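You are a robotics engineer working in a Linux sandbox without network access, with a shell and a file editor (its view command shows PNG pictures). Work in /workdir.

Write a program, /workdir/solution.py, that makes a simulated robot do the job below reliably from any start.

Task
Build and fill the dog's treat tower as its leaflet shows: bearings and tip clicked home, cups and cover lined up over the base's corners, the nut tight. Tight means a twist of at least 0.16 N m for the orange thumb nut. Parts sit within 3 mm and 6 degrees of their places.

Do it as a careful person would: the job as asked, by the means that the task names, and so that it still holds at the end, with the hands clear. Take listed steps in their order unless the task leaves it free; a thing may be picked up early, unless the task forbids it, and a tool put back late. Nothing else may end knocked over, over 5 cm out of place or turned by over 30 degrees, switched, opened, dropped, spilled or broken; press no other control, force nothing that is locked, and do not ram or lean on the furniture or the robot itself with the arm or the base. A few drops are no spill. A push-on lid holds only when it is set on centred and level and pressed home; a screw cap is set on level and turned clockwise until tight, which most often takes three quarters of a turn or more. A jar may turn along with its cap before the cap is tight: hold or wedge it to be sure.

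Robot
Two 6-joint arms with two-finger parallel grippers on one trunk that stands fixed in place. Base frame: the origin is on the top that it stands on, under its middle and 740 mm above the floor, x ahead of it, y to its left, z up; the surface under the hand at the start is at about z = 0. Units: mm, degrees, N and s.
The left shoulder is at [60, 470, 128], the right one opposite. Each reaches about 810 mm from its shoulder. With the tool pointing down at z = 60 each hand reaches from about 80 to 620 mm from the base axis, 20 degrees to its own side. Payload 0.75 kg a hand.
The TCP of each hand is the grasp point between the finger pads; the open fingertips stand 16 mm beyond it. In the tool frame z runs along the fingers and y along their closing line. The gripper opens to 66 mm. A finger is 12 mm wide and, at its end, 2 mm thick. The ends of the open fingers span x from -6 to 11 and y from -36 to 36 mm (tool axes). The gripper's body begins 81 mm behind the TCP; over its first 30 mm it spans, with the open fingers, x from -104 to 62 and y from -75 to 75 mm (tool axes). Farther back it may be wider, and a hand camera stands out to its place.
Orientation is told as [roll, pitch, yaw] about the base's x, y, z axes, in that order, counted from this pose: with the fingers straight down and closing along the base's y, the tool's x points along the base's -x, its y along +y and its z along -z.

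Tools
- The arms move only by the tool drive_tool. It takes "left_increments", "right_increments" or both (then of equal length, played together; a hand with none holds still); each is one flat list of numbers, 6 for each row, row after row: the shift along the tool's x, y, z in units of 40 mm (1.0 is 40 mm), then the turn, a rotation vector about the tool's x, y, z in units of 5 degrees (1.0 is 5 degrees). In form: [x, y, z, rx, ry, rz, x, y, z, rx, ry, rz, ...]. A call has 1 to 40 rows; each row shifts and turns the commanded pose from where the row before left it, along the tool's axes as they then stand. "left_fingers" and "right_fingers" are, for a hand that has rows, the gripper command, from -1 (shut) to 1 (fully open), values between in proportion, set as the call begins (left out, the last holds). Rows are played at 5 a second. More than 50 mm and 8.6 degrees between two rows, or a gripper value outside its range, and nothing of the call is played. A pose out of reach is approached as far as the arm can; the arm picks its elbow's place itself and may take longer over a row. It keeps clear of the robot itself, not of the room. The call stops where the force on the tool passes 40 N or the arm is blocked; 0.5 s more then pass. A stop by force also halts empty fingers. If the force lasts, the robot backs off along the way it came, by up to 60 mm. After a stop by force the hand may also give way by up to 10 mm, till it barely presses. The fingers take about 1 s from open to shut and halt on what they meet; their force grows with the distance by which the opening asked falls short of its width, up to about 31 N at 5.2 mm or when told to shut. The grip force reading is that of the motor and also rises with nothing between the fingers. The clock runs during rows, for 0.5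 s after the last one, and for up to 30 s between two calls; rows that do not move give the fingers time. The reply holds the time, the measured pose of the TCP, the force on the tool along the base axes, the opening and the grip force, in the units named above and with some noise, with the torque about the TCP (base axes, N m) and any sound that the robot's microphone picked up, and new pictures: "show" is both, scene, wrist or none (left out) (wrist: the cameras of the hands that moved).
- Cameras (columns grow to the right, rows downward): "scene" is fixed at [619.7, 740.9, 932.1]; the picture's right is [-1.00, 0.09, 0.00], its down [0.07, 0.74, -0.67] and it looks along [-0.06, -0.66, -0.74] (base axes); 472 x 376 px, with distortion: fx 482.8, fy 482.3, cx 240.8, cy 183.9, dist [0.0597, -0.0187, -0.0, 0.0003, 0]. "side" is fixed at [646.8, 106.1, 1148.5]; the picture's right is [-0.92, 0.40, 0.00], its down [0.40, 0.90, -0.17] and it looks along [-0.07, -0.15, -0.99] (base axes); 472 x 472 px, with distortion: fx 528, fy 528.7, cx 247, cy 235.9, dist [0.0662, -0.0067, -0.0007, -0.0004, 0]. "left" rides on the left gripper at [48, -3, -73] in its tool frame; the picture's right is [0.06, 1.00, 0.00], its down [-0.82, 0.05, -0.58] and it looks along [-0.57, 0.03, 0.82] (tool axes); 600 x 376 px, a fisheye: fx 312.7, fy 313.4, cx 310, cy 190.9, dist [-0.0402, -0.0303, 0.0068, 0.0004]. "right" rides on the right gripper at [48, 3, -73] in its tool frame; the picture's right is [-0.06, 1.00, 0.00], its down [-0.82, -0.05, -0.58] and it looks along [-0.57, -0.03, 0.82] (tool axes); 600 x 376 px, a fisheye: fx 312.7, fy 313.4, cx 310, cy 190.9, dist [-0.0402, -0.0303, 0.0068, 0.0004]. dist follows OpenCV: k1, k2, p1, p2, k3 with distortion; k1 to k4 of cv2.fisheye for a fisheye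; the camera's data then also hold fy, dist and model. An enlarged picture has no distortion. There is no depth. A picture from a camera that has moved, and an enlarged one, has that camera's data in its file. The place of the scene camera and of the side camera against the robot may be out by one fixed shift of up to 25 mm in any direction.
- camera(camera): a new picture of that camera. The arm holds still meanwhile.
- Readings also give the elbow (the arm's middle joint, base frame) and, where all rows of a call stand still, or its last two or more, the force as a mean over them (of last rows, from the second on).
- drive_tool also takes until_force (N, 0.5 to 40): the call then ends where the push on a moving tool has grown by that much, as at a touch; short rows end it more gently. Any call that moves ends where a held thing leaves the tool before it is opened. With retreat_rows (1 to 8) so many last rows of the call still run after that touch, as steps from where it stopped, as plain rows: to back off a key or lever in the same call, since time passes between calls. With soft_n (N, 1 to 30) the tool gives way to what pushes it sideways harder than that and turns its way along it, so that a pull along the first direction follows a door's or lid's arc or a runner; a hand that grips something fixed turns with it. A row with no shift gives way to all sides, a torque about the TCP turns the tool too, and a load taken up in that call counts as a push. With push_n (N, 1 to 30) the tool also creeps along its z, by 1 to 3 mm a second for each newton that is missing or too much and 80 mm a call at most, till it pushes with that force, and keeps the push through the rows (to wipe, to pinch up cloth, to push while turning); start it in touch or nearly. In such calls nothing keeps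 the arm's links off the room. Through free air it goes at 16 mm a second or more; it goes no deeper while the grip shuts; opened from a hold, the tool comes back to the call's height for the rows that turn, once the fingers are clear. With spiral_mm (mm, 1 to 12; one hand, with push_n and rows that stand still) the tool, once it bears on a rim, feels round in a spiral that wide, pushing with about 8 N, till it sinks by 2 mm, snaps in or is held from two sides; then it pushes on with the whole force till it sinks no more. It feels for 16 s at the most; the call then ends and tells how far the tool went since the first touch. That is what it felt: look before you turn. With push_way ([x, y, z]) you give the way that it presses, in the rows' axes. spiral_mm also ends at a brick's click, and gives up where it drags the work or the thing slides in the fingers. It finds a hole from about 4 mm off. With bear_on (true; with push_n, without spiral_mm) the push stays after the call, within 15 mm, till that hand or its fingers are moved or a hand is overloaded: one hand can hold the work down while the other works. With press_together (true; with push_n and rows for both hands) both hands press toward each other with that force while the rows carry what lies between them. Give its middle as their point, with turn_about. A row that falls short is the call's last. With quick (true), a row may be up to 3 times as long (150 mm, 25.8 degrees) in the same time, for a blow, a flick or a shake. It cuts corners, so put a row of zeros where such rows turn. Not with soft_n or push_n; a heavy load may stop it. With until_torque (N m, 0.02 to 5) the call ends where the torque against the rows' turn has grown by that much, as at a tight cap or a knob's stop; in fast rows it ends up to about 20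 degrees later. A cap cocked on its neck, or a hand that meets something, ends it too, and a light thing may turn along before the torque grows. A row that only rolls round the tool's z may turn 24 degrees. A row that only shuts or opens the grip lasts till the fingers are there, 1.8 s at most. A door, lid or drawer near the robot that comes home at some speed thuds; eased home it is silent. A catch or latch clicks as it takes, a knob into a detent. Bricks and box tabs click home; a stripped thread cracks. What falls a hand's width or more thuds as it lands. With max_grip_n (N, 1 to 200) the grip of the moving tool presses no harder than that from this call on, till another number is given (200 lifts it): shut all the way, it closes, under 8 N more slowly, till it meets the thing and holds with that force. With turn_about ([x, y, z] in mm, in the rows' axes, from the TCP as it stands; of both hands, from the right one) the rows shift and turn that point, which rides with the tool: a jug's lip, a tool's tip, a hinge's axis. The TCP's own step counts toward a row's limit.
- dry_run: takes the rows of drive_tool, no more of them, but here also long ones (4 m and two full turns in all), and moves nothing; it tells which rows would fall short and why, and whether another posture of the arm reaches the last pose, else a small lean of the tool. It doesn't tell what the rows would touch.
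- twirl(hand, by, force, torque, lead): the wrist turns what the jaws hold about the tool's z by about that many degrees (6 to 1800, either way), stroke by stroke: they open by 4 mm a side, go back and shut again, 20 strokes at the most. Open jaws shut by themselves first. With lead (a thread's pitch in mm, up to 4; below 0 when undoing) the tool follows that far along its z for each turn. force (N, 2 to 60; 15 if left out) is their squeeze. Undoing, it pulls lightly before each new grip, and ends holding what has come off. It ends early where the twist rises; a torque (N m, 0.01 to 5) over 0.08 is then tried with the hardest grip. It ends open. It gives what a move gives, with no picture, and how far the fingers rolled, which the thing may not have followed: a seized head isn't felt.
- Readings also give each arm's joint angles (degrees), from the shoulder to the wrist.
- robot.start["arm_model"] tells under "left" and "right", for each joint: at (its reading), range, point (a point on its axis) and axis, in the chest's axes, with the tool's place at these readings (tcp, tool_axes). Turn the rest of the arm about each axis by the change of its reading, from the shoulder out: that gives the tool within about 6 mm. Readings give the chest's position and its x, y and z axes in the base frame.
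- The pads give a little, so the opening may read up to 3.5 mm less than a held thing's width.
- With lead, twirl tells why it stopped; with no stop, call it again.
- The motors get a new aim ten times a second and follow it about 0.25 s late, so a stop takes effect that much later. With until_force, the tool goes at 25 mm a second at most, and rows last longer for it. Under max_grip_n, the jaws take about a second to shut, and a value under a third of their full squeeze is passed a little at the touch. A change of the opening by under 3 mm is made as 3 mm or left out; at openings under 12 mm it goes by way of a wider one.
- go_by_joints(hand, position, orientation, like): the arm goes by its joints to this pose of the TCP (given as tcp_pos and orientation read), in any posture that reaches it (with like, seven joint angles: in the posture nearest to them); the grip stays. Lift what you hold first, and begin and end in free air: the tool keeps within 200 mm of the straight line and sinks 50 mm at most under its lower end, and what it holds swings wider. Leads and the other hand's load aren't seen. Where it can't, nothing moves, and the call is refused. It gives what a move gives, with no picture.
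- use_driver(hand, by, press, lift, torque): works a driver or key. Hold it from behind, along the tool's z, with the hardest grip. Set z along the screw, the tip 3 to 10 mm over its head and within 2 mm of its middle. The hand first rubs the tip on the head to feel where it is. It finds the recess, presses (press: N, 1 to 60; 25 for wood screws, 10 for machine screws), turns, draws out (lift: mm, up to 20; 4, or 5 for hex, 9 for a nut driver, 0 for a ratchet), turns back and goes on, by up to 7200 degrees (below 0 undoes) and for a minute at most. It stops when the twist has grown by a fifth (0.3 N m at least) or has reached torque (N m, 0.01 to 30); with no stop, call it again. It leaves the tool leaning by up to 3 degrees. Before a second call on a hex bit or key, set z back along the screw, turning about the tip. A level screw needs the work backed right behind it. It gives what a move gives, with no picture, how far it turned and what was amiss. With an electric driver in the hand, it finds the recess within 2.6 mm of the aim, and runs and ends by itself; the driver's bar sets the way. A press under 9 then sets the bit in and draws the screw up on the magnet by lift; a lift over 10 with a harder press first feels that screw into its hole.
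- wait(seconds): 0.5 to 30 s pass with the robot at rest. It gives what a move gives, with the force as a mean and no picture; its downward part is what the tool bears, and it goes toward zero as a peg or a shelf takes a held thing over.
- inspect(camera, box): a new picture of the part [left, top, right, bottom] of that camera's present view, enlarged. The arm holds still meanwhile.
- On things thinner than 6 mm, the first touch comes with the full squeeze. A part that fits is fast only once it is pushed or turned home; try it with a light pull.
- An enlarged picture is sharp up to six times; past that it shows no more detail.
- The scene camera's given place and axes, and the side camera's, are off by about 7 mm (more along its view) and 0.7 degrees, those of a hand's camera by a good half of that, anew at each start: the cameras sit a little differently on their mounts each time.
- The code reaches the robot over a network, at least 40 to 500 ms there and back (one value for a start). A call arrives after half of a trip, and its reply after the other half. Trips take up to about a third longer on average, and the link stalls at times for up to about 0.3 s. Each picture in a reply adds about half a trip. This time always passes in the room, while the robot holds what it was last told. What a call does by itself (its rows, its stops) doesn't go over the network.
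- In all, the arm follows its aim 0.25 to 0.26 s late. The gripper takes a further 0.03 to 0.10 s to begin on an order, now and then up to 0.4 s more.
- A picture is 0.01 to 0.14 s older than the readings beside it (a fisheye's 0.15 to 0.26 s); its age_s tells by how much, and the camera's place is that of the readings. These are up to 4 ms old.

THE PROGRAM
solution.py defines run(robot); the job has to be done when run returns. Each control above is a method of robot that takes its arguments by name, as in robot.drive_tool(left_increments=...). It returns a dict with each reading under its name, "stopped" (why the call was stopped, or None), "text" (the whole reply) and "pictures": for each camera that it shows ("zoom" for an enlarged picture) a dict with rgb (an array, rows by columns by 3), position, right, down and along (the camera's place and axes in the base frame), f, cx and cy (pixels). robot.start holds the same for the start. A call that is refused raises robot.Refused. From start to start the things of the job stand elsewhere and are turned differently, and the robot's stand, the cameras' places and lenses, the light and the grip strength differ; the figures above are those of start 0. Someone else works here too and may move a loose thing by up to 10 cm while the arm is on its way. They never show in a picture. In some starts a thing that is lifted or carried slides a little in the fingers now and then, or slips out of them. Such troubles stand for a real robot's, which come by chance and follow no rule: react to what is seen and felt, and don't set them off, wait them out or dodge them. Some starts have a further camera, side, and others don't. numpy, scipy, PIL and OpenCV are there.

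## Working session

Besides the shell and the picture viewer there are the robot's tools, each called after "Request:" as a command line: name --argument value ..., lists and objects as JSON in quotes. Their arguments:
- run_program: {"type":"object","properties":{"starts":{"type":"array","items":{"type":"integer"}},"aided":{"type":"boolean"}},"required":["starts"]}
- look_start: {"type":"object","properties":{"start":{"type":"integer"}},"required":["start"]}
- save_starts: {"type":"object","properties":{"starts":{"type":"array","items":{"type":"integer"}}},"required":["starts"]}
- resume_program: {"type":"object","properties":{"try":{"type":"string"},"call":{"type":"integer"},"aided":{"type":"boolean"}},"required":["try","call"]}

Start 0 reads:
time_s: 0.0
left_tcp_pos: [380.0, 641.2, 211.1]
left_orientation: [-0.7, 1.5, 0.3]
left_force: [0.2, 0.1, -0.8]
left_torque: [-0.01, 0.02, -0.01]
left_width: 65.9
left_grip_force: 0.0
left_joint angles: [-28.1, 1.8, 0.0, 91.1, -0.1, 88.8, -27.9]
left_elbow: [121.1, 502.1, 426.1]
right_tcp_pos: [313.8, -275.1, 266.6]
right_orientation: [-0.3, 0.6, 0.2]
right_force: [0.3, -0.1, 0.6]
right_torque: [-0.02, 0.02, -0.01]
right_width: 65.9
right_grip_force: 0.2
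right_joint angles: [37.4, -6.7, 0.0, 90.3, 0.1, 97.1, 37.2]
right_elbow: [78.9, -454.9, 433.0]
chest position: [0.1, 0.1, 127.9]
chest axes: [[1.0, -0.0002, 0.0], [0.0002, 1.0, 0.0], [0.0, 0.0, 1.0]]
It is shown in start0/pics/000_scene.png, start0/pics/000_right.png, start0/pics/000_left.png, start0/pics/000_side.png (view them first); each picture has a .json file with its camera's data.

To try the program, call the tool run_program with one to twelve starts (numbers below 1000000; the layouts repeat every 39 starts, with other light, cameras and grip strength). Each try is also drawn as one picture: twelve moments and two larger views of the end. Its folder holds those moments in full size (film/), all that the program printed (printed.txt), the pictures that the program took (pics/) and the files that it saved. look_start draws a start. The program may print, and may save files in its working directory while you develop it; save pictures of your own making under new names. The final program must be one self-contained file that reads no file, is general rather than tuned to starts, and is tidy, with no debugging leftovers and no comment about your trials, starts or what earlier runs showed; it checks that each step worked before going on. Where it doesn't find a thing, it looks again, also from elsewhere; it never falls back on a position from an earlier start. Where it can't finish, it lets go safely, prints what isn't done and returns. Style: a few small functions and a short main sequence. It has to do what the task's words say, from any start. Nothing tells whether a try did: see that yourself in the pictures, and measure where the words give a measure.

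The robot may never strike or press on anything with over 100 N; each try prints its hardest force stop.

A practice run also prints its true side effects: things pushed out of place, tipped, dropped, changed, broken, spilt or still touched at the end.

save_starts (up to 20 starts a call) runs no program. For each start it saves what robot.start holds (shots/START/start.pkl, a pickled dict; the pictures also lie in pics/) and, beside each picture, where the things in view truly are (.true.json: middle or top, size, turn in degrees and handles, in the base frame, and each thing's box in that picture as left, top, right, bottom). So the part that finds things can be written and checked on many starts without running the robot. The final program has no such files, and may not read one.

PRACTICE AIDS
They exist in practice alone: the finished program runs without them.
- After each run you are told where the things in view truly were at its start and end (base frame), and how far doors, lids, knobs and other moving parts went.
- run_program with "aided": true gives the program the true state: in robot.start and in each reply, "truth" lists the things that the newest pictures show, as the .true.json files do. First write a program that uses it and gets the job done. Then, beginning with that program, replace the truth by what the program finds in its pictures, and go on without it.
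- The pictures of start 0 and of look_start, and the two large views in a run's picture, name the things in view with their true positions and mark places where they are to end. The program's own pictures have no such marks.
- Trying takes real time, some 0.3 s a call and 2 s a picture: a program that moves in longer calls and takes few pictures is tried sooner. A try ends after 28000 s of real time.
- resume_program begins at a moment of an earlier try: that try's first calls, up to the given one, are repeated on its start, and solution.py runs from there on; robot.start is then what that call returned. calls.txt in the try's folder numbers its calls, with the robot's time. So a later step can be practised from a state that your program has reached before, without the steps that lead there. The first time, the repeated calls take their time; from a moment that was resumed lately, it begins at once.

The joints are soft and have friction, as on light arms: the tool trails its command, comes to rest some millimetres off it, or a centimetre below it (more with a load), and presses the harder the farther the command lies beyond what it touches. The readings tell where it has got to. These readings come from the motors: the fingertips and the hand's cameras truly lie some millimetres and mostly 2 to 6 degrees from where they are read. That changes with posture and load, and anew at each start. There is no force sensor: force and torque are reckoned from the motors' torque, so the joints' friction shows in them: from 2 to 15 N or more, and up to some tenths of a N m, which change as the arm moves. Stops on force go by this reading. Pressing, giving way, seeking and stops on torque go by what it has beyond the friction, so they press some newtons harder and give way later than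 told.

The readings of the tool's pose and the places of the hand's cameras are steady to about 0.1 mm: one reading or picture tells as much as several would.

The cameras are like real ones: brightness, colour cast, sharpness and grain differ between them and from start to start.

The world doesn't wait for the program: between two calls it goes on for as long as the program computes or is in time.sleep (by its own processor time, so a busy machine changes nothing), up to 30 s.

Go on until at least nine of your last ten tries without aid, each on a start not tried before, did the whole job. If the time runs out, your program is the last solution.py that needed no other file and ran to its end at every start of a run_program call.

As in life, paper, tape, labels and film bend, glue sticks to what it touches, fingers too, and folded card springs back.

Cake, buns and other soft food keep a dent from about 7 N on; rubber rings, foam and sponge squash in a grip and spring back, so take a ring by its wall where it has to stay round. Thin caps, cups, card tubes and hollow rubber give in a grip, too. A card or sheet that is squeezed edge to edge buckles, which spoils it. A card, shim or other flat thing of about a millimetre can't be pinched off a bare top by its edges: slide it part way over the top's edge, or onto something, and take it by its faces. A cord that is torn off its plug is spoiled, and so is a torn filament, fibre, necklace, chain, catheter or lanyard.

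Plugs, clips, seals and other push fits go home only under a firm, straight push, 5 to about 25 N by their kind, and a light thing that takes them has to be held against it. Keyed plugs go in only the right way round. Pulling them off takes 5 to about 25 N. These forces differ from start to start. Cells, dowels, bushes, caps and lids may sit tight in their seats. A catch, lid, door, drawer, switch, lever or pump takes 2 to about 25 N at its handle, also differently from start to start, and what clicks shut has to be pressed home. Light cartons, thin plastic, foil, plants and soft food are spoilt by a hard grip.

```bash
cd /workdir; ls -laR . | head -50; for f in start0/pics/*.json; do echo $f; cat $f; echo; done; nproc; free -g
```

```text
.:
total 16
drwxr-xr-x  4 agent agent 4096 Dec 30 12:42 .
drwxr-xr-x 22 root  root  4096 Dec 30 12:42 ..
drwxr-xr-x  2 agent agent 4096 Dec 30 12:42 pics
drwxr-xr-x  3 agent agent 4096 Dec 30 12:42 start0

./pics:
total 8
drwxr-xr-x 2 agent agent 4096 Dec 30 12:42 .
drwxr-xr-x 4 agent agent 4096 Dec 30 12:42 ..

./start0:
total 12
drwxr-xr-x 3 agent agent 4096 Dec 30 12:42 .
drwxr-xr-x 4 agent agent 4096 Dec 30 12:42 ..
drwxr-xr-x 2 agent agent 4096 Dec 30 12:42 pics

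./start0/pics:
total 1264
drwxr-xr-x 2 agent agent   4096 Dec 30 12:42 .
drwxr-xr-x 3 agent agent   4096 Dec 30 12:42 ..
-rw-r--r-- 1 agent agent    272 Jan  1  1970 000_left.json
-rw-r--r-- 1 agent agent 328475 Jan  1  1970 000_left.png
-rw-r--r-- 1 agent agent    273 Jan  1  1970 000_right.json
-rw-r--r-- 1 agent agent 304684 Jan  1  1970 000_right.png
-rw-r--r-- 1 agent agent    270 Jan  1  1970 000_scene.json
-rw-r--r-- 1 agent agent 300315 Jan  1  1970 000_scene.png
-rw-r--r-- 1 agent agent    276 Jan  1  1970 000_side.json
-rw-r--r-- 1 agent agent 323740 Jan  1  1970 000_side.png
start0/pics/000_left.json
{"position": [334.4, 639.1, 285.1], "right": [-0.064, 0.9979, -0.0117], "down": [0.8303, 0.0598, 0.5542], "along": [0.5537, 0.0257, -0.8323], "f": 312.7, "cx": 310.0, "cy": 190.9, "fy": 313.4, "dist": [-0.0402, -0.0303, 0.0068, 0.0004], "model": "fisheye", "age_s": 0.235}
start0/pics/000_right.json
{"position": [266.4, -272.4, 339.8], "right": [0.0567, 0.9984, -0.0065], "down": [0.8219, -0.0429, 0.568], "along": [0.5667, -0.0375, -0.823], "f": 312.7, "cx": 310.0, "cy": 190.9, "fy": 313.4, "dist": [-0.0402, -0.0303, 0.0068, 0.0004], "model": "fisheye", "age_s": 0.187}
start0/pics/000_scene.json
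{"position": [619.7, 740.9, 932.1], "right": [-0.9959, 0.0907, 0.0], "down": [0.0676, 0.7418, -0.6672], "along": [-0.0605, -0.6644, -0.7449], "f": 482.8, "cx": 240.8, "cy": 183.9, "fy": 482.3, "dist": [0.0597, -0.0187, -0.0, 0.0003, 0], "model": "radial", "age_s": 0.03}
start0/pics/000_side.json
{"position": [646.8, 106.1, 1148.5], "right": [-0.9159, 0.4014, 0.0], "down": [0.3959, 0.9033, -0.1652], "along": [-0.0663, -0.1513, -0.9863], "f": 528.0, "cx": 247.0, "cy": 235.9, "fy": 528.7, "dist": [0.0662, -0.0067, -0.0007, -0.0004, 0], "model": "radial", "age_s": 0.015}
2
               total        used        free      shared  buff/cache   available
Mem:               3           0           3           0           0           3
Swap:              0           0           0
```

View /workdir/start0/pics/000_scene.png

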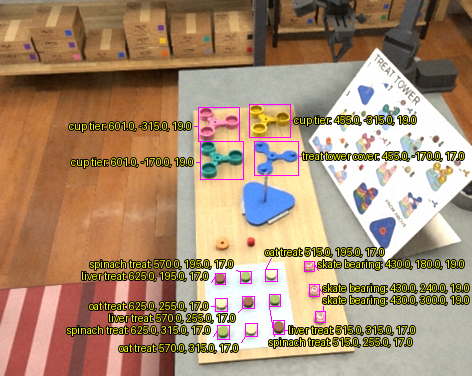

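View /workdir/start0/pics/000_side.png

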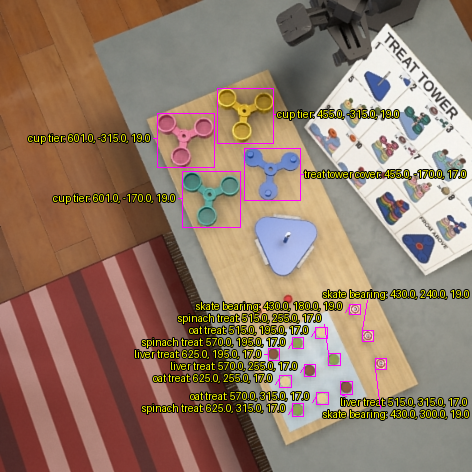

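View /workdir/start0/pics/000_left.png

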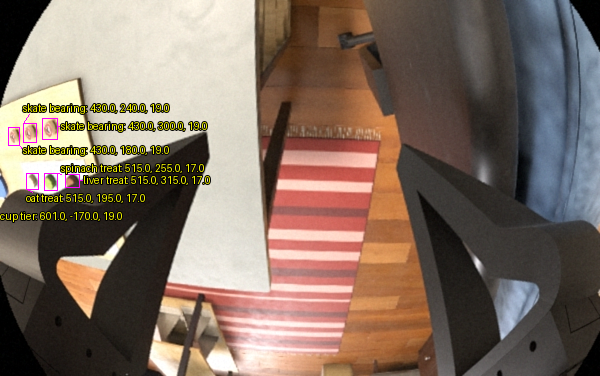

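View /workdir/start0/pics/000_right.png

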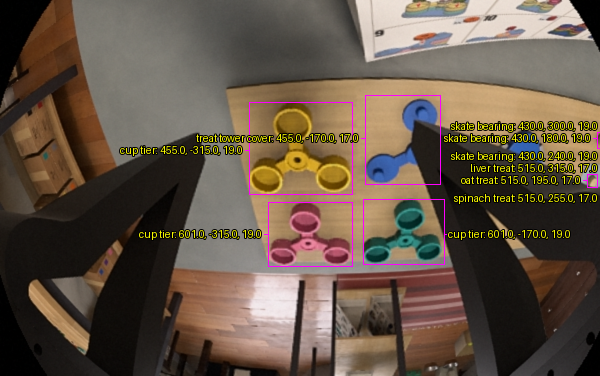

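Request:
save_starts --starts '[0,1,2,3,4,5,6,7,8,9,10,11,12,13,14,15,16,17,18,19]'

```text
shots/0: start.pkl, pics/000_scene.true.json, pics/000_right.true.json, pics/000_left.true.json, pics/000_side.true.json
shots/1: start.pkl, pics/000_scene.true.json, pics/000_right.true.json, pics/000_left.true.json, pics/000_side.true.json
shots/2: start.pkl, pics/000_scene.true.json, pics/000_right.true.json, pics/000_left.true.json, pics/000_side.true.json
shots/3: start.pkl, pics/000_scene.true.json, pics/000_right.true.json, pics/000_left.true.json, pics/000_side.true.json
shots/4: start.pkl, pics/000_scene.true.json, pics/000_right.true.json, pics/000_left.true.json, pics/000_side.true.json
shots/5: start.pkl, pics/000_scene.true.json, pics/000_right.true.json, pics/000_left.true.json, pics/000_side.true.json
shots/6: start.pkl, pics/000_scene.true.json, pics/000_right.true.json, pics/000_left.true.json, pics/000_side.true.json
shots/7: start.pkl, pics/000_scene.true.json, pics/000_right.true.json, pics/000_left.true.json, pics/000_side.true.json
shots/8: start.pkl, pics/000_scene.true.json, pics/000_right.true.json, pics/000_left.true.json, pics/000_side.true.json
shots/9: start.pkl, pics/000_scene.true.json, pics/000_right.true.json, pics/000_left.true.json, pics/000_side.true.json
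shots/10: start.pkl, pics/000_scene.true.json, pics/000_right.true.json, pics/000_left.true.json, pics/000_side.true.json
shots/11: start.pkl, pics/000_scene.true.json, pics/000_right.true.json, pics/000_left.true.json, pics/000_side.true.json
shots/12: start.pkl, pics/000_scene.true.json, pics/000_right.true.json, pics/000_left.true.json, pics/000_side.true.json
shots/13: start.pkl, pics/000_scene.true.json, pics/000_right.true.json, pics/000_left.true.json, pics/000_side.true.json
shots/14: start.pkl, pics/000_scene.true.json, pics/000_right.true.json, pics/000_left.true.json, pics/000_side.true.json
shots/15: start.pkl, pics/000_scene.true.json, pics/000_right.true.json, pics/000_left.true.json, pics/000_side.true.json
shots/16: start.pkl, pics/000_scene.true.json, pics/000_right.true.json, pics/000_left.true.json, pics/000_side.true.json
shots/17: start.pkl, pics/000_scene.true.json, pics/000_right.true.json, pics/000_left.true.json, pics/000_side.true.json
shots/18: start.pkl, pics/000_scene.true.json, pics/000_right.true.json, pics/000_left.true.json, pics/000_side.true.json
shots/19: start.pkl, pics/000_scene.true.json, pics/000_right.true.json, pics/000_left.true.json, pics/000_side.true.json
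```

```bash
cd /workdir; ls -R shots | head -40; cat shots/0/pics/000_side.true.json | head -150
```

```text
shots:
0
1
10
11
12
13
14
15
16
17
18
19
2
3
4
5
6
7
8
9

shots/0:
pics
start.pkl

shots/0/pics:
000_left.json
000_left.png
000_left.true.json
000_right.json
000_right.png
000_right.true.json
000_scene.json
000_scene.png
000_scene.true.json
000_side.json
000_side.png
000_side.true.json

{"time_s": 0.0, "things": [{"name": "cup tier", "centre": [601.0, -170.0, 19.0], "size": [125.0, 114.0, 20.0], "yaw": 90.0, "tilt": 0, "foot_top_z": [9.0, 29.0], "box": [182, 171, 240, 227]}, {"name": "liver treat", "centre": [625.0, 195.0, 17.0], "size": [23.0, 23.0, 13.0], "yaw": 90.0, "tilt": 0, "foot_top_z": [11.0, 24.0], "box": [268, 348, 279, 360]}, {"name": "liver treat", "centre": [570.0, 255.0, 17.0], "size": [23.0, 23.0, 13.0], "yaw": 140.0, "tilt": 0, "foot_top_z": [11.0, 24.0], "box": [304, 364, 315, 376]}, {"name": "liver treat", "centre": [515.0, 315.0, 17.0], "size": [23.0, 23.0, 13.0], "yaw": -170.0, "tilt": 0, "foot_top_z": [11.0, 24.0], "box": [340, 381, 352, 394]}, {"name": "cup tier", "centre": [455.0, -315.0, 19.0], "size": [125.0, 114.0, 20.0], "yaw": 90.0, "tilt": 0, "foot_top_z": [9.0, 29.0], "box": [217, 88, 273, 143]}, {"name": "spinach treat", "centre": [570.0, 195.0, 17.0], "size": [23.0, 23.0, 13.0], "yaw": 115.0, "tilt": 0, "foot_top_z": [11.0, 24.0], "box": [292, 337, 303, 348]}, {"name": "spinach treat", "centre": [515.0, 255.0, 17.0], "size": [23.0, 23.0, 13.0], "yaw": 165.0, "tilt": 0, "foot_top_z": [11.0, 24.0], "box": [328, 353, 340, 365]}, {"name": "spinach treat", "centre": [625.0, 315.0, 17.0], "size": [23.0, 23.0, 13.0], "yaw": -145.0, "tilt": 0, "foot_top_z": [11.0, 24.0], "box": [292, 403, 303, 416]}, {"name": "cup tier", "centre": [601.0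, -315.0, 19.0], "size": [125.0, 114.0, 20.0], "yaw": 90.0, "tilt": 0, "foot_top_z": [9.0, 29.0], "box": [157, 113, 214, 167]}, {"name": "oat treat", "centre": [515.0, 195.0, 17.0], "size": [23.0, 23.0, 13.0], "yaw": 140.0, "tilt": 0, "foot_top_z": [11.0, 24.0], "box": [315, 327, 327, 338]}, {"name": "oat treat", "centre": [625.0, 255.0, 17.0], "size": [23.0, 23.0, 13.0], "yaw": -170.0, "tilt": 0, "foot_top_z": [11.0, 24.0], "box": [279, 375, 291, 387]}, {"name": "oat treat", "centre": [570.0, 315.0, 17.0], "size": [23.0, 23.0, 13.0], "yaw": -120.0, "tilt": 0, "foot_top_z": [11.0, 24.0], "box": [316, 392, 328, 404]}, {"name": "treat tower cover", "centre": [455.0, -170.0, 17.0], "size": [125.0, 114.0, 16.0], "yaw": 90.0, "tilt": 0, "foot_top_z": [9.0, 25.0], "box": [244, 148, 300, 200]}, {"name": "skate bearing", "centre": [430.0, 180.0, 19.0], "size": [22.0, 21.0, 7.0], "yaw": 90.0, "tilt": 0, "foot_top_z": [15.0, 22.0], "box": [349, 304, 360, 314]}, {"name": "skate bearing", "centre": [430.0, 240.0, 19.0], "size": [22.0, 21.0, 7.0], "yaw": 90.0, "tilt": 0, "foot_top_z": [15.0, 22.0], "box": [362, 330, 373, 341]}, {"name": "skate bearing", "centre": [430.0, 300.0, 19.0], "size": [22.0, 21.0, 7.0], "yaw": 90.0, "tilt": 0, "foot_top_z": [15.0, 22.0], "box": [375, 358, 386, 369]}]}
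```

```bash
cd /workdir; python3 -c "
import pickle,json,glob
s=pickle.load(open('shots/0/start.pkl','rb'))
for k,v in s.items():
    if k=='pictures':
        for c,p in v.items(): print(c,{kk:(vv if kk!='rgb' else vv.shape) for kk,vv in p.items()})
    else: print(k,':',v)
for i in range(20):
    s=pickle.load(open(f'shots/{i}/start.pkl','rb'))
    print(i,list(s['pictures']),s['left_tcp_pos'],s['right_tcp_pos'],s['pictures']['scene']['position'],s['pictures']['scene']['rgb'].shape,s['pictures']['scene']['f'],s['pictures']['left']['rgb'].shape,s['pictures']['left']['f'])
"; python3 -c "import cv2,scipy,numpy,PIL,sys;print(cv2.__version__,scipy.__version__,numpy.__version__,PIL.__version__,sys.version)"; pip list 2>/dev/null
```

```text
stopped : None
text : time_s: 0.0
left_tcp_pos: [380.0, 641.2, 211.1]
left_orientation: [-0.7, 1.5, 0.3]
left_force: [0.2, 0.1, -0.8]
left_torque: [-0.01, 0.02, -0.01]
left_width: 65.9
left_grip_force: 0.0
left_joint angles: [-28.1, 1.8, 0.0, 91.1, -0.1, 88.8, -27.9]
left_elbow: [121.1, 502.1, 426.1]
right_tcp_pos: [313.8, -275.1, 266.6]
right_orientation: [-0.3, 0.6, 0.2]
right_force: [0.3, -0.1, 0.6]
right_torque: [-0.02, 0.02, -0.01]
right_width: 65.9
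right_grip_force: 0.2
right_joint angles: [37.4, -6.7, 0.0, 90.3, 0.1, 97.1, 37.2]
right_elbow: [78.9, -454.9, 433.0]
chest position: [0.1, 0.1, 127.9]
chest axes: [[1.0, -0.0002, 0.0], [0.0002, 1.0, 0.0], [0.0, 0.0, 1.0]]
time_s : 0.0
left_tcp_pos : [380.0, 641.2, 211.1]
left_orientation : [-0.7, 1.5, 0.3]
left_force : [0.2, 0.1, -0.8]
left_torque : [-0.01, 0.02, -0.01]
left_width : 65.9
left_grip_force : 0.0
left_joint angles : [-28.1, 1.8, 0.0, 91.1, -0.1, 88.8, -27.9]
left_elbow : [121.1, 502.1, 426.1]
right_tcp_pos : [313.8, -275.1, 266.6]
right_orientation : [-0.3, 0.6, 0.2]
right_force : [0.3, -0.1, 0.6]
right_torque : [-0.02, 0.02, -0.01]
right_width : 65.9
right_grip_force : 0.2
right_joint angles : [37.4, -6.7, 0.0, 90.3, 0.1, 97.1, 37.2]
right_elbow : [78.9, -454.9, 433.0]
chest position : [0.1, 0.1, 127.9]
chest axes : [[1.0, -0.0002, 0.0], [0.0002, 1.0, 0.0], [0.0, 0.0, 1.0]]
scene {'position': array([619.7, 740.9, 932.1]), 'right': array([-0.9959,  0.0907,  0.    ]), 'down': array([ 0.0676,  0.7418, -0.6672]), 'along': array([-0.0605, -0.6644, -0.7449]), 'f': 482.8, 'cx': 240.8, 'cy': 183.9, 'fy': 482.3, 'dist': array([ 0.0597, -0.0187, -0.    ,  0.0003,  0.    ]), 'model': 'radial', 'age_s': 0.03, 'rgb': (376, 472, 3)}
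right {'position': array([ 266.4, -272.4,  339.8]), 'right': array([ 0.0567,  0.9984, -0.0065]), 'down': array([ 0.8219, -0.0429,  0.568 ]), 'along': array([ 0.5667, -0.0375, -0.823 ]), 'f': 312.7, 'cx': 310.0, 'cy': 190.9, 'fy': 313.4, 'dist': array([-0.0402, -0.0303,  0.0068,  0.0004]), 'model': 'fisheye', 'age_s': 0.187, 'rgb': (376, 600, 3)}
left {'position': array([334.4, 639.1, 285.1]), 'right': array([-0.064 ,  0.9979, -0.0117]), 'down': array([0.8303, 0.0598, 0.5542]), 'along': array([ 0.5537,  0.0257, -0.8323]), 'f': 312.7, 'cx': 310.0, 'cy': 190.9, 'fy': 313.4, 'dist': array([-0.0402, -0.0303,  0.0068,  0.0004]), 'model': 'fisheye', 'age_s': 0.235, 'rgb': (376, 600, 3)}
side {'position': array([ 646.8,  106.1, 1148.5]), 'right': array([-0.9159,  0.4014,  0.    ]), 'down': array([ 0.3959,  0.9033, -0.1652]), 'along': array([-0.0663, -0.1513, -0.9863]), 'f': 528.0, 'cx': 247.0, 'cy': 235.9, 'fy': 528.7, 'dist': array([ 0.0662, -0.0067, -0.0007, -0.0004,  0.    ]), 'model': 'radial', 'age_s': 0.015, 'rgb': (472, 472, 3)}
arm_model : {'left': {'at': [-28.11, 1.81, 0.01, 91.08, -0.09, 88.79, -27.87], 'range': [[-175.0, 175.0], [-104.0, 70.0], [0.0, 0.0], [2.0, 178.0], [-175.0, 175.0], [-105.0, 126.0], [-175.0, 175.0]], 'point': [[60.0, 470.0, -48.0], [60.0, 470.0, 0.0], [60.0, 470.0, 0.0], [120.9, 502.5, 298.0], [297.1, 596.6, 287.9], [385.2, 643.7, 282.9], [382.4, 642.4, 178.2]], 'axis': [[0.0, 0.0, -1.0], [-0.4711, 0.8821, 0.0], [0.0, 0.0, 0.0], [-0.4711, 0.8821, 0.0], [-0.8809, -0.4705, 0.0505], [-0.4711, 0.8821, 0.0016], [0.0267, 0.0124, 0.9996]], 'slides': [False, False, False, False, False, False, False], 'tcp': [379.9, 641.2, 83.2], 'tool_axes': [[-0.9997, -0.0047, 0.0259], [-0.0051, 0.9999, -0.0123], [-0.0259, -0.0124, -0.9996]]}, 'right': {'at': [37.44, -6.69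, 0.0, 90.32, 0.15, 97.05, 37.19], 'range': [[-175.0, 175.0], [-104.0, 70.0], [0.0, 0.0], [2.0, 178.0], [-175.0, 175.0], [-105.0, 126.0], [-175.0, 175.0]], 'point': [[60.0, -470.0, -48.0], [60.0, -470.0, 0.0], [60.0, -470.0, 0.0], [79.2, -455.3, 304.9], [237.0, -334.4, 327.1], [316.0, -274.0, 338.2], [314.8, -274.6, 233.5]], 'axis': [[0.0, 0.0, 1.0], [-0.6079, 0.794, 0.0], [0.0, 0.0, 0.0], [-0.6079, 0.794, 0.0], [0.7891, 0.6042, 0.1109], [-0.6082, 0.7938, 0.0026], [-0.0111, -0.0052, -0.9999]], 'slides': [False, False, False, False, False, False, False], 'tcp': [313.8, -275.1, 138.5], 'tool_axes': [[-0.9999, -0.0039, 0.0103], [-0.0039, 1.0, -0.0052], [-0.0103, -0.0052, -0.9999]]}}
0 ['scene', 'right', 'left', 'side'] [380.0, 641.2, 211.1] [313.8, -275.1, 266.6] [619.7 740.9 932.1] (376, 472, 3) 482.8 (376, 600, 3) 312.7
1 ['scene', 'right', 'left', 'side'] [379.9, 641.1, 210.1] [333.6, -251.7, 271.3] [ 816.  -501.4  887.6] (376, 472, 3) 438.3 (376, 600, 3) 312.7
2 ['scene', 'right', 'left', 'side'] [380.3, 640.6, 209.1] [379.2, -254.4, 222.2] [1178.3 -424.9  739.8] (376, 472, 3) 500.8 (376, 600, 3) 312.7
3 ['scene', 'right', 'left', 'side'] [348.1, 52.1, 220.7] [295.1, -194.1, 276.6] [ 995.7 -416.2  763.8] (376, 472, 3) 467.6 (376, 600, 3) 312.7
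4 ['scene', 'right', 'left', 'side'] [380.2, 641.2, 218.3] [284.1, -210.6, 311.5] [967.  562.2 955.3] (376, 472, 3) 472.2 (376, 600, 3) 312.7
5 ['scene', 'right', 'left', 'side'] [379.9, 641.3, 209.2] [385.0, -334.9, 222.8] [1185.4 -588.2  404.6] (376, 472, 3) 507.9 (376, 600, 3) 312.7
6 ['scene', 'right', 'left', 'side'] [380.2, 641.3, 214.1] [328.9, -258.3, 258.1] [915.1 753.8 863.7] (376, 472, 3) 507.9 (376, 600, 3) 312.7
7 ['scene', 'right', 'left', 'side'] [380.1, 641.2, 211.9] [335.4, -248.6, 252.5] [1027.8  738.1  809.9] (376, 472, 3) 507.9 (376, 600, 3) 312.7
8 ['scene', 'right', 'left', 'side'] [379.9, 641.0, 210.7] [335.3, -249.8, 275.8] [962.9 626.6 940.4] (376, 472, 3) 492.7 (376, 600, 3) 312.7
9 ['scene', 'right', 'left', 'side'] [380.3, 640.7, 212.8] [278.8, -216.7, 318.0] [912.9 628.7 947.5] (376, 472, 3) 476.7 (376, 600, 3) 312.7
10 ['scene', 'right', 'left', 'side'] [349.3, 46.3, 220.4] [284.1, -210.9, 289.6] [1048.5  753.2  964.7] (376, 472, 3) 507.9 (376, 600, 3) 312.7
11 ['scene', 'right', 'left', 'side'] [380.2, 641.3, 211.7] [322.6, -265.9, 275.4] [1121.5 -590.6  564.4] (376, 472, 3) 495.2 (376, 600, 3) 312.7
12 ['scene', 'right', 'left', 'side'] [379.8, 641.3, 211.4] [362.1, -303.4, 244.1] [966.9 728.7 875.6] (376, 472, 3) 507.9 (376, 600, 3) 312.7
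13 ['scene', 'right', 'left', 'side'] [380.0, 641.0, 212.5] [312.6, -277.3, 314.6] [878.  754.7 873.1] (376, 472, 3) 490.2 (376, 600, 3) 312.7
14 ['scene', 'right', 'left', 'side'] [380.0, 641.0, 213.9] [296.2, -192.5, 309.2] [781.9 769.2 873.8] (376, 472, 3) 492.3 (376, 600, 3) 312.7
15 ['scene', 'right', 'left', 'side'] [379.9, 641.1, 211.4] [291.2, -200.3, 291.1] [942.6 694.  886.5] (376, 472, 3) 497.6 (376, 600, 3) 312.7
16 ['scene', 'right', 'left', 'side'] [348.4, 52.3, 220.5] [421.8, -354.0, 249.2] [973.3 494.3 714.5] (376, 472, 3) 411.1 (376, 600, 3) 312.7
17 ['scene', 'right', 'left', 'side'] [380.2, 640.9, 211.3] [305.9, -285.0, 330.6] [ 817.7 -553.2  832.7] (376, 472, 3) 455.3 (376, 600, 3) 312.7
18 ['scene', 'right', 'left', 'side'] [344.5, 75.5, 250.8] [309.5, -281.2, 311.2] [1122.5  518.4 1128.2] (376, 472, 3) 507.9 (376, 600, 3) 312.7
19 ['scene', 'right', 'left', 'side'] [380.2, 641.2, 212.6] [327.0, -259.9, 258.3] [978.1 583.8 960.3] (376, 472, 3) 490.7 (376, 600, 3) 312.7
4.12.0 1.16.1 2.3.5 12.3.0 3.13.15 (main, Aug  5 2026, 12:25:43) [GCC 15.3.0]
```

Request:
save_starts --starts '[20,21,22,23,24,25,26,27,28,29,30,31,32,33,34,35,36,37,38]'

```text
shots/20: start.pkl, pics/000_scene.true.json, pics/000_right.true.json, pics/000_left.true.json, pics/000_side.true.json
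shots/21: start.pkl, pics/000_scene.true.json, pics/000_right.true.json, pics/000_left.true.json, pics/000_side.true.json
shots/22: start.pkl, pics/000_scene.true.json, pics/000_right.true.json, pics/000_left.true.json, pics/000_side.true.json
shots/23: start.pkl, pics/000_scene.true.json, pics/000_right.true.json, pics/000_left.true.json, pics/000_side.true.json
shots/24: start.pkl, pics/000_scene.true.json, pics/000_right.true.json, pics/000_left.true.json, pics/000_side.true.json
shots/25: start.pkl, pics/000_scene.true.json, pics/000_right.true.json, pics/000_left.true.json, pics/000_side.true.json
shots/26: start.pkl, pics/000_scene.true.json, pics/000_right.true.json, pics/000_left.true.json, pics/000_side.true.json
shots/27: start.pkl, pics/000_scene.true.json, pics/000_right.true.json, pics/000_left.true.json, pics/000_side.true.json
shots/28: start.pkl, pics/000_scene.true.json, pics/000_right.true.json, pics/000_left.true.json, pics/000_side.true.json
shots/29: start.pkl, pics/000_scene.true.json, pics/000_right.true.json, pics/000_left.true.json, pics/000_side.true.json
shots/30: start.pkl, pics/000_scene.true.json, pics/000_right.true.json, pics/000_left.true.json, pics/000_side.true.json
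shots/31: start.pkl, pics/000_scene.true.json, pics/000_right.true.json, pics/000_left.true.json, pics/000_side.true.json
shots/32: start.pkl, pics/000_scene.true.json, pics/000_right.true.json, pics/000_left.true.json, pics/000_side.true.json
shots/33: start.pkl, pics/000_scene.true.json, pics/000_right.true.json, pics/000_left.true.json, pics/000_side.true.json
shots/34: start.pkl, pics/000_scene.true.json, pics/000_right.true.json, pics/000_left.true.json, pics/000_side.true.json
shots/35: start.pkl, pics/000_scene.true.json, pics/000_right.true.json, pics/000_left.true.json, pics/000_side.true.json
shots/36: start.pkl, pics/000_scene.true.json, pics/000_right.true.json, pics/000_left.true.json, pics/000_side.true.json
shots/37: start.pkl, pics/000_scene.true.json, pics/000_right.true.json, pics/000_left.true.json, pics/000_side.true.json
shots/38: start.pkl, pics/000_scene.true.json, pics/000_right.true.json, pics/000_left.true.json, pics/000_side.true.json
```

```bash
cd /workdir; cat > /tmp/sheet.py <<'E'
import pickle,cv2,numpy as np
for name,rng in (('a',range(0,12)),('b',range(12,24)),('c',range(24,39))):
  for cam in ('scene','side'):
    ims=[]
    for i in rng:
        s=pickle.load(open(f'shots/{i}/start.pkl','rb'))
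        if cam in s['pictures']: im=s['pictures'][cam]['rgb'][...,::-1].copy()
        else: im=np.zeros((472,472,3),np.uint8)
        cv2.putText(im,str(i),(5,25),0,0.9,(0,0,255),2); ims.append(im)
    while len(ims)%4: ims.append(ims[0]*0)
    cv2.imwrite(f'/tmp/{cam}_{name}.png',np.vstack([np.hstack(ims[k:k+4]) for k in range(0,len(ims),4)]))
E
python3 /tmp/sheet.py; python3 -c "
import pickle,json,glob
for i in range(20,39):
    s=pickle.load(open(f'shots/{i}/start.pkl','rb'))
    print(i,list(s['pictures']),s['left_tcp_pos'],s['right_tcp_pos'],s['pictures']['scene']['position'])
"
```

```text
20 ['scene', 'right', 'left', 'side'] [380.3, 641.3, 211.8] [305.6, -284.8, 269.7] [1138.3  741.7  699. ]
21 ['scene', 'right', 'left', 'side'] [348.0, 56.7, 220.3] [450.5, -391.7, 222.1] [1114.6  623.1 1019.6]
22 ['scene', 'right', 'left', 'side'] [396.6, 469.5, 256.8] [343.1, -319.6, 261.6] [646.9 729.1 740.9]
23 ['scene', 'right', 'left', 'side'] [347.9, 52.5, 220.1] [271.7, -226.0, 306.7] [1020.9  583.5 1099.5]
24 ['scene', 'right', 'left', 'side'] [380.4, 641.0, 211.1] [388.4, -364.1, 286.0] [ 905.7 -491.2  873.3]
25 ['scene', 'right', 'left', 'side'] [379.8, 641.0, 210.8] [287.9, -204.1, 277.5] [1074.7 -662.5  443.6]
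26 ['scene', 'right', 'left', 'side'] [380.2, 641.2, 212.6] [375.6, -296.1, 222.5] [ 867.1 -570.5  795.3]
27 ['scene', 'right', 'left', 'side'] [379.7, 641.1, 210.1] [337.0, -302.7, 293.0] [1108.1  633.4  840.8]
28 ['scene', 'right', 'left', 'side'] [380.2, 641.5, 210.1] [308.5, -282.7, 331.3] [1067.3 -537.8  699.6]
29 ['scene', 'right', 'left', 'side'] [379.9, 641.0, 212.5] [282.4, -212.3, 292.1] [ 646.2 -675.8  758.2]
30 ['scene', 'right', 'left', 'side'] [380.2, 641.3, 211.0] [268.5, -231.0, 316.5] [1112.2  658.5  810. ]
31 ['scene', 'right', 'left', 'side'] [380.3, 641.1, 211.1] [307.8, -283.0, 336.5] [ 964.7 -582.4  726.1]
32 ['scene', 'right', 'left', 'side'] [348.7, 49.4, 220.6] [383.3, -358.4, 259.2] [994.9 585.  582.3]
33 ['scene', 'right', 'left', 'side'] [395.9, 469.4, 245.0] [334.6, -307.9, 250.8] [846.  549.  865.1]
34 ['scene', 'right', 'left', 'side'] [380.1, 641.4, 211.8] [335.7, -248.5, 256.1] [1018.   590.9  941.7]
35 ['scene', 'right', 'left', 'side'] [380.0, 641.0, 204.7] [363.1, -261.0, 223.0] [861.4 656.9 954.5]
36 ['scene', 'right', 'left', 'side'] [397.7, 603.4, 211.4] [307.3, -283.9, 344.0] [684.6 907.  677.7]
37 ['scene', 'right', 'left', 'side'] [344.3, 76.6, 220.8] [288.6, -204.8, 297.6] [1120.8  420.8  659.4]
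38 ['scene', 'right', 'left', 'side'] [379.7, 640.7, 210.7] [411.4, -355.8, 251.2] [1068.2  444.2  995.4]
```

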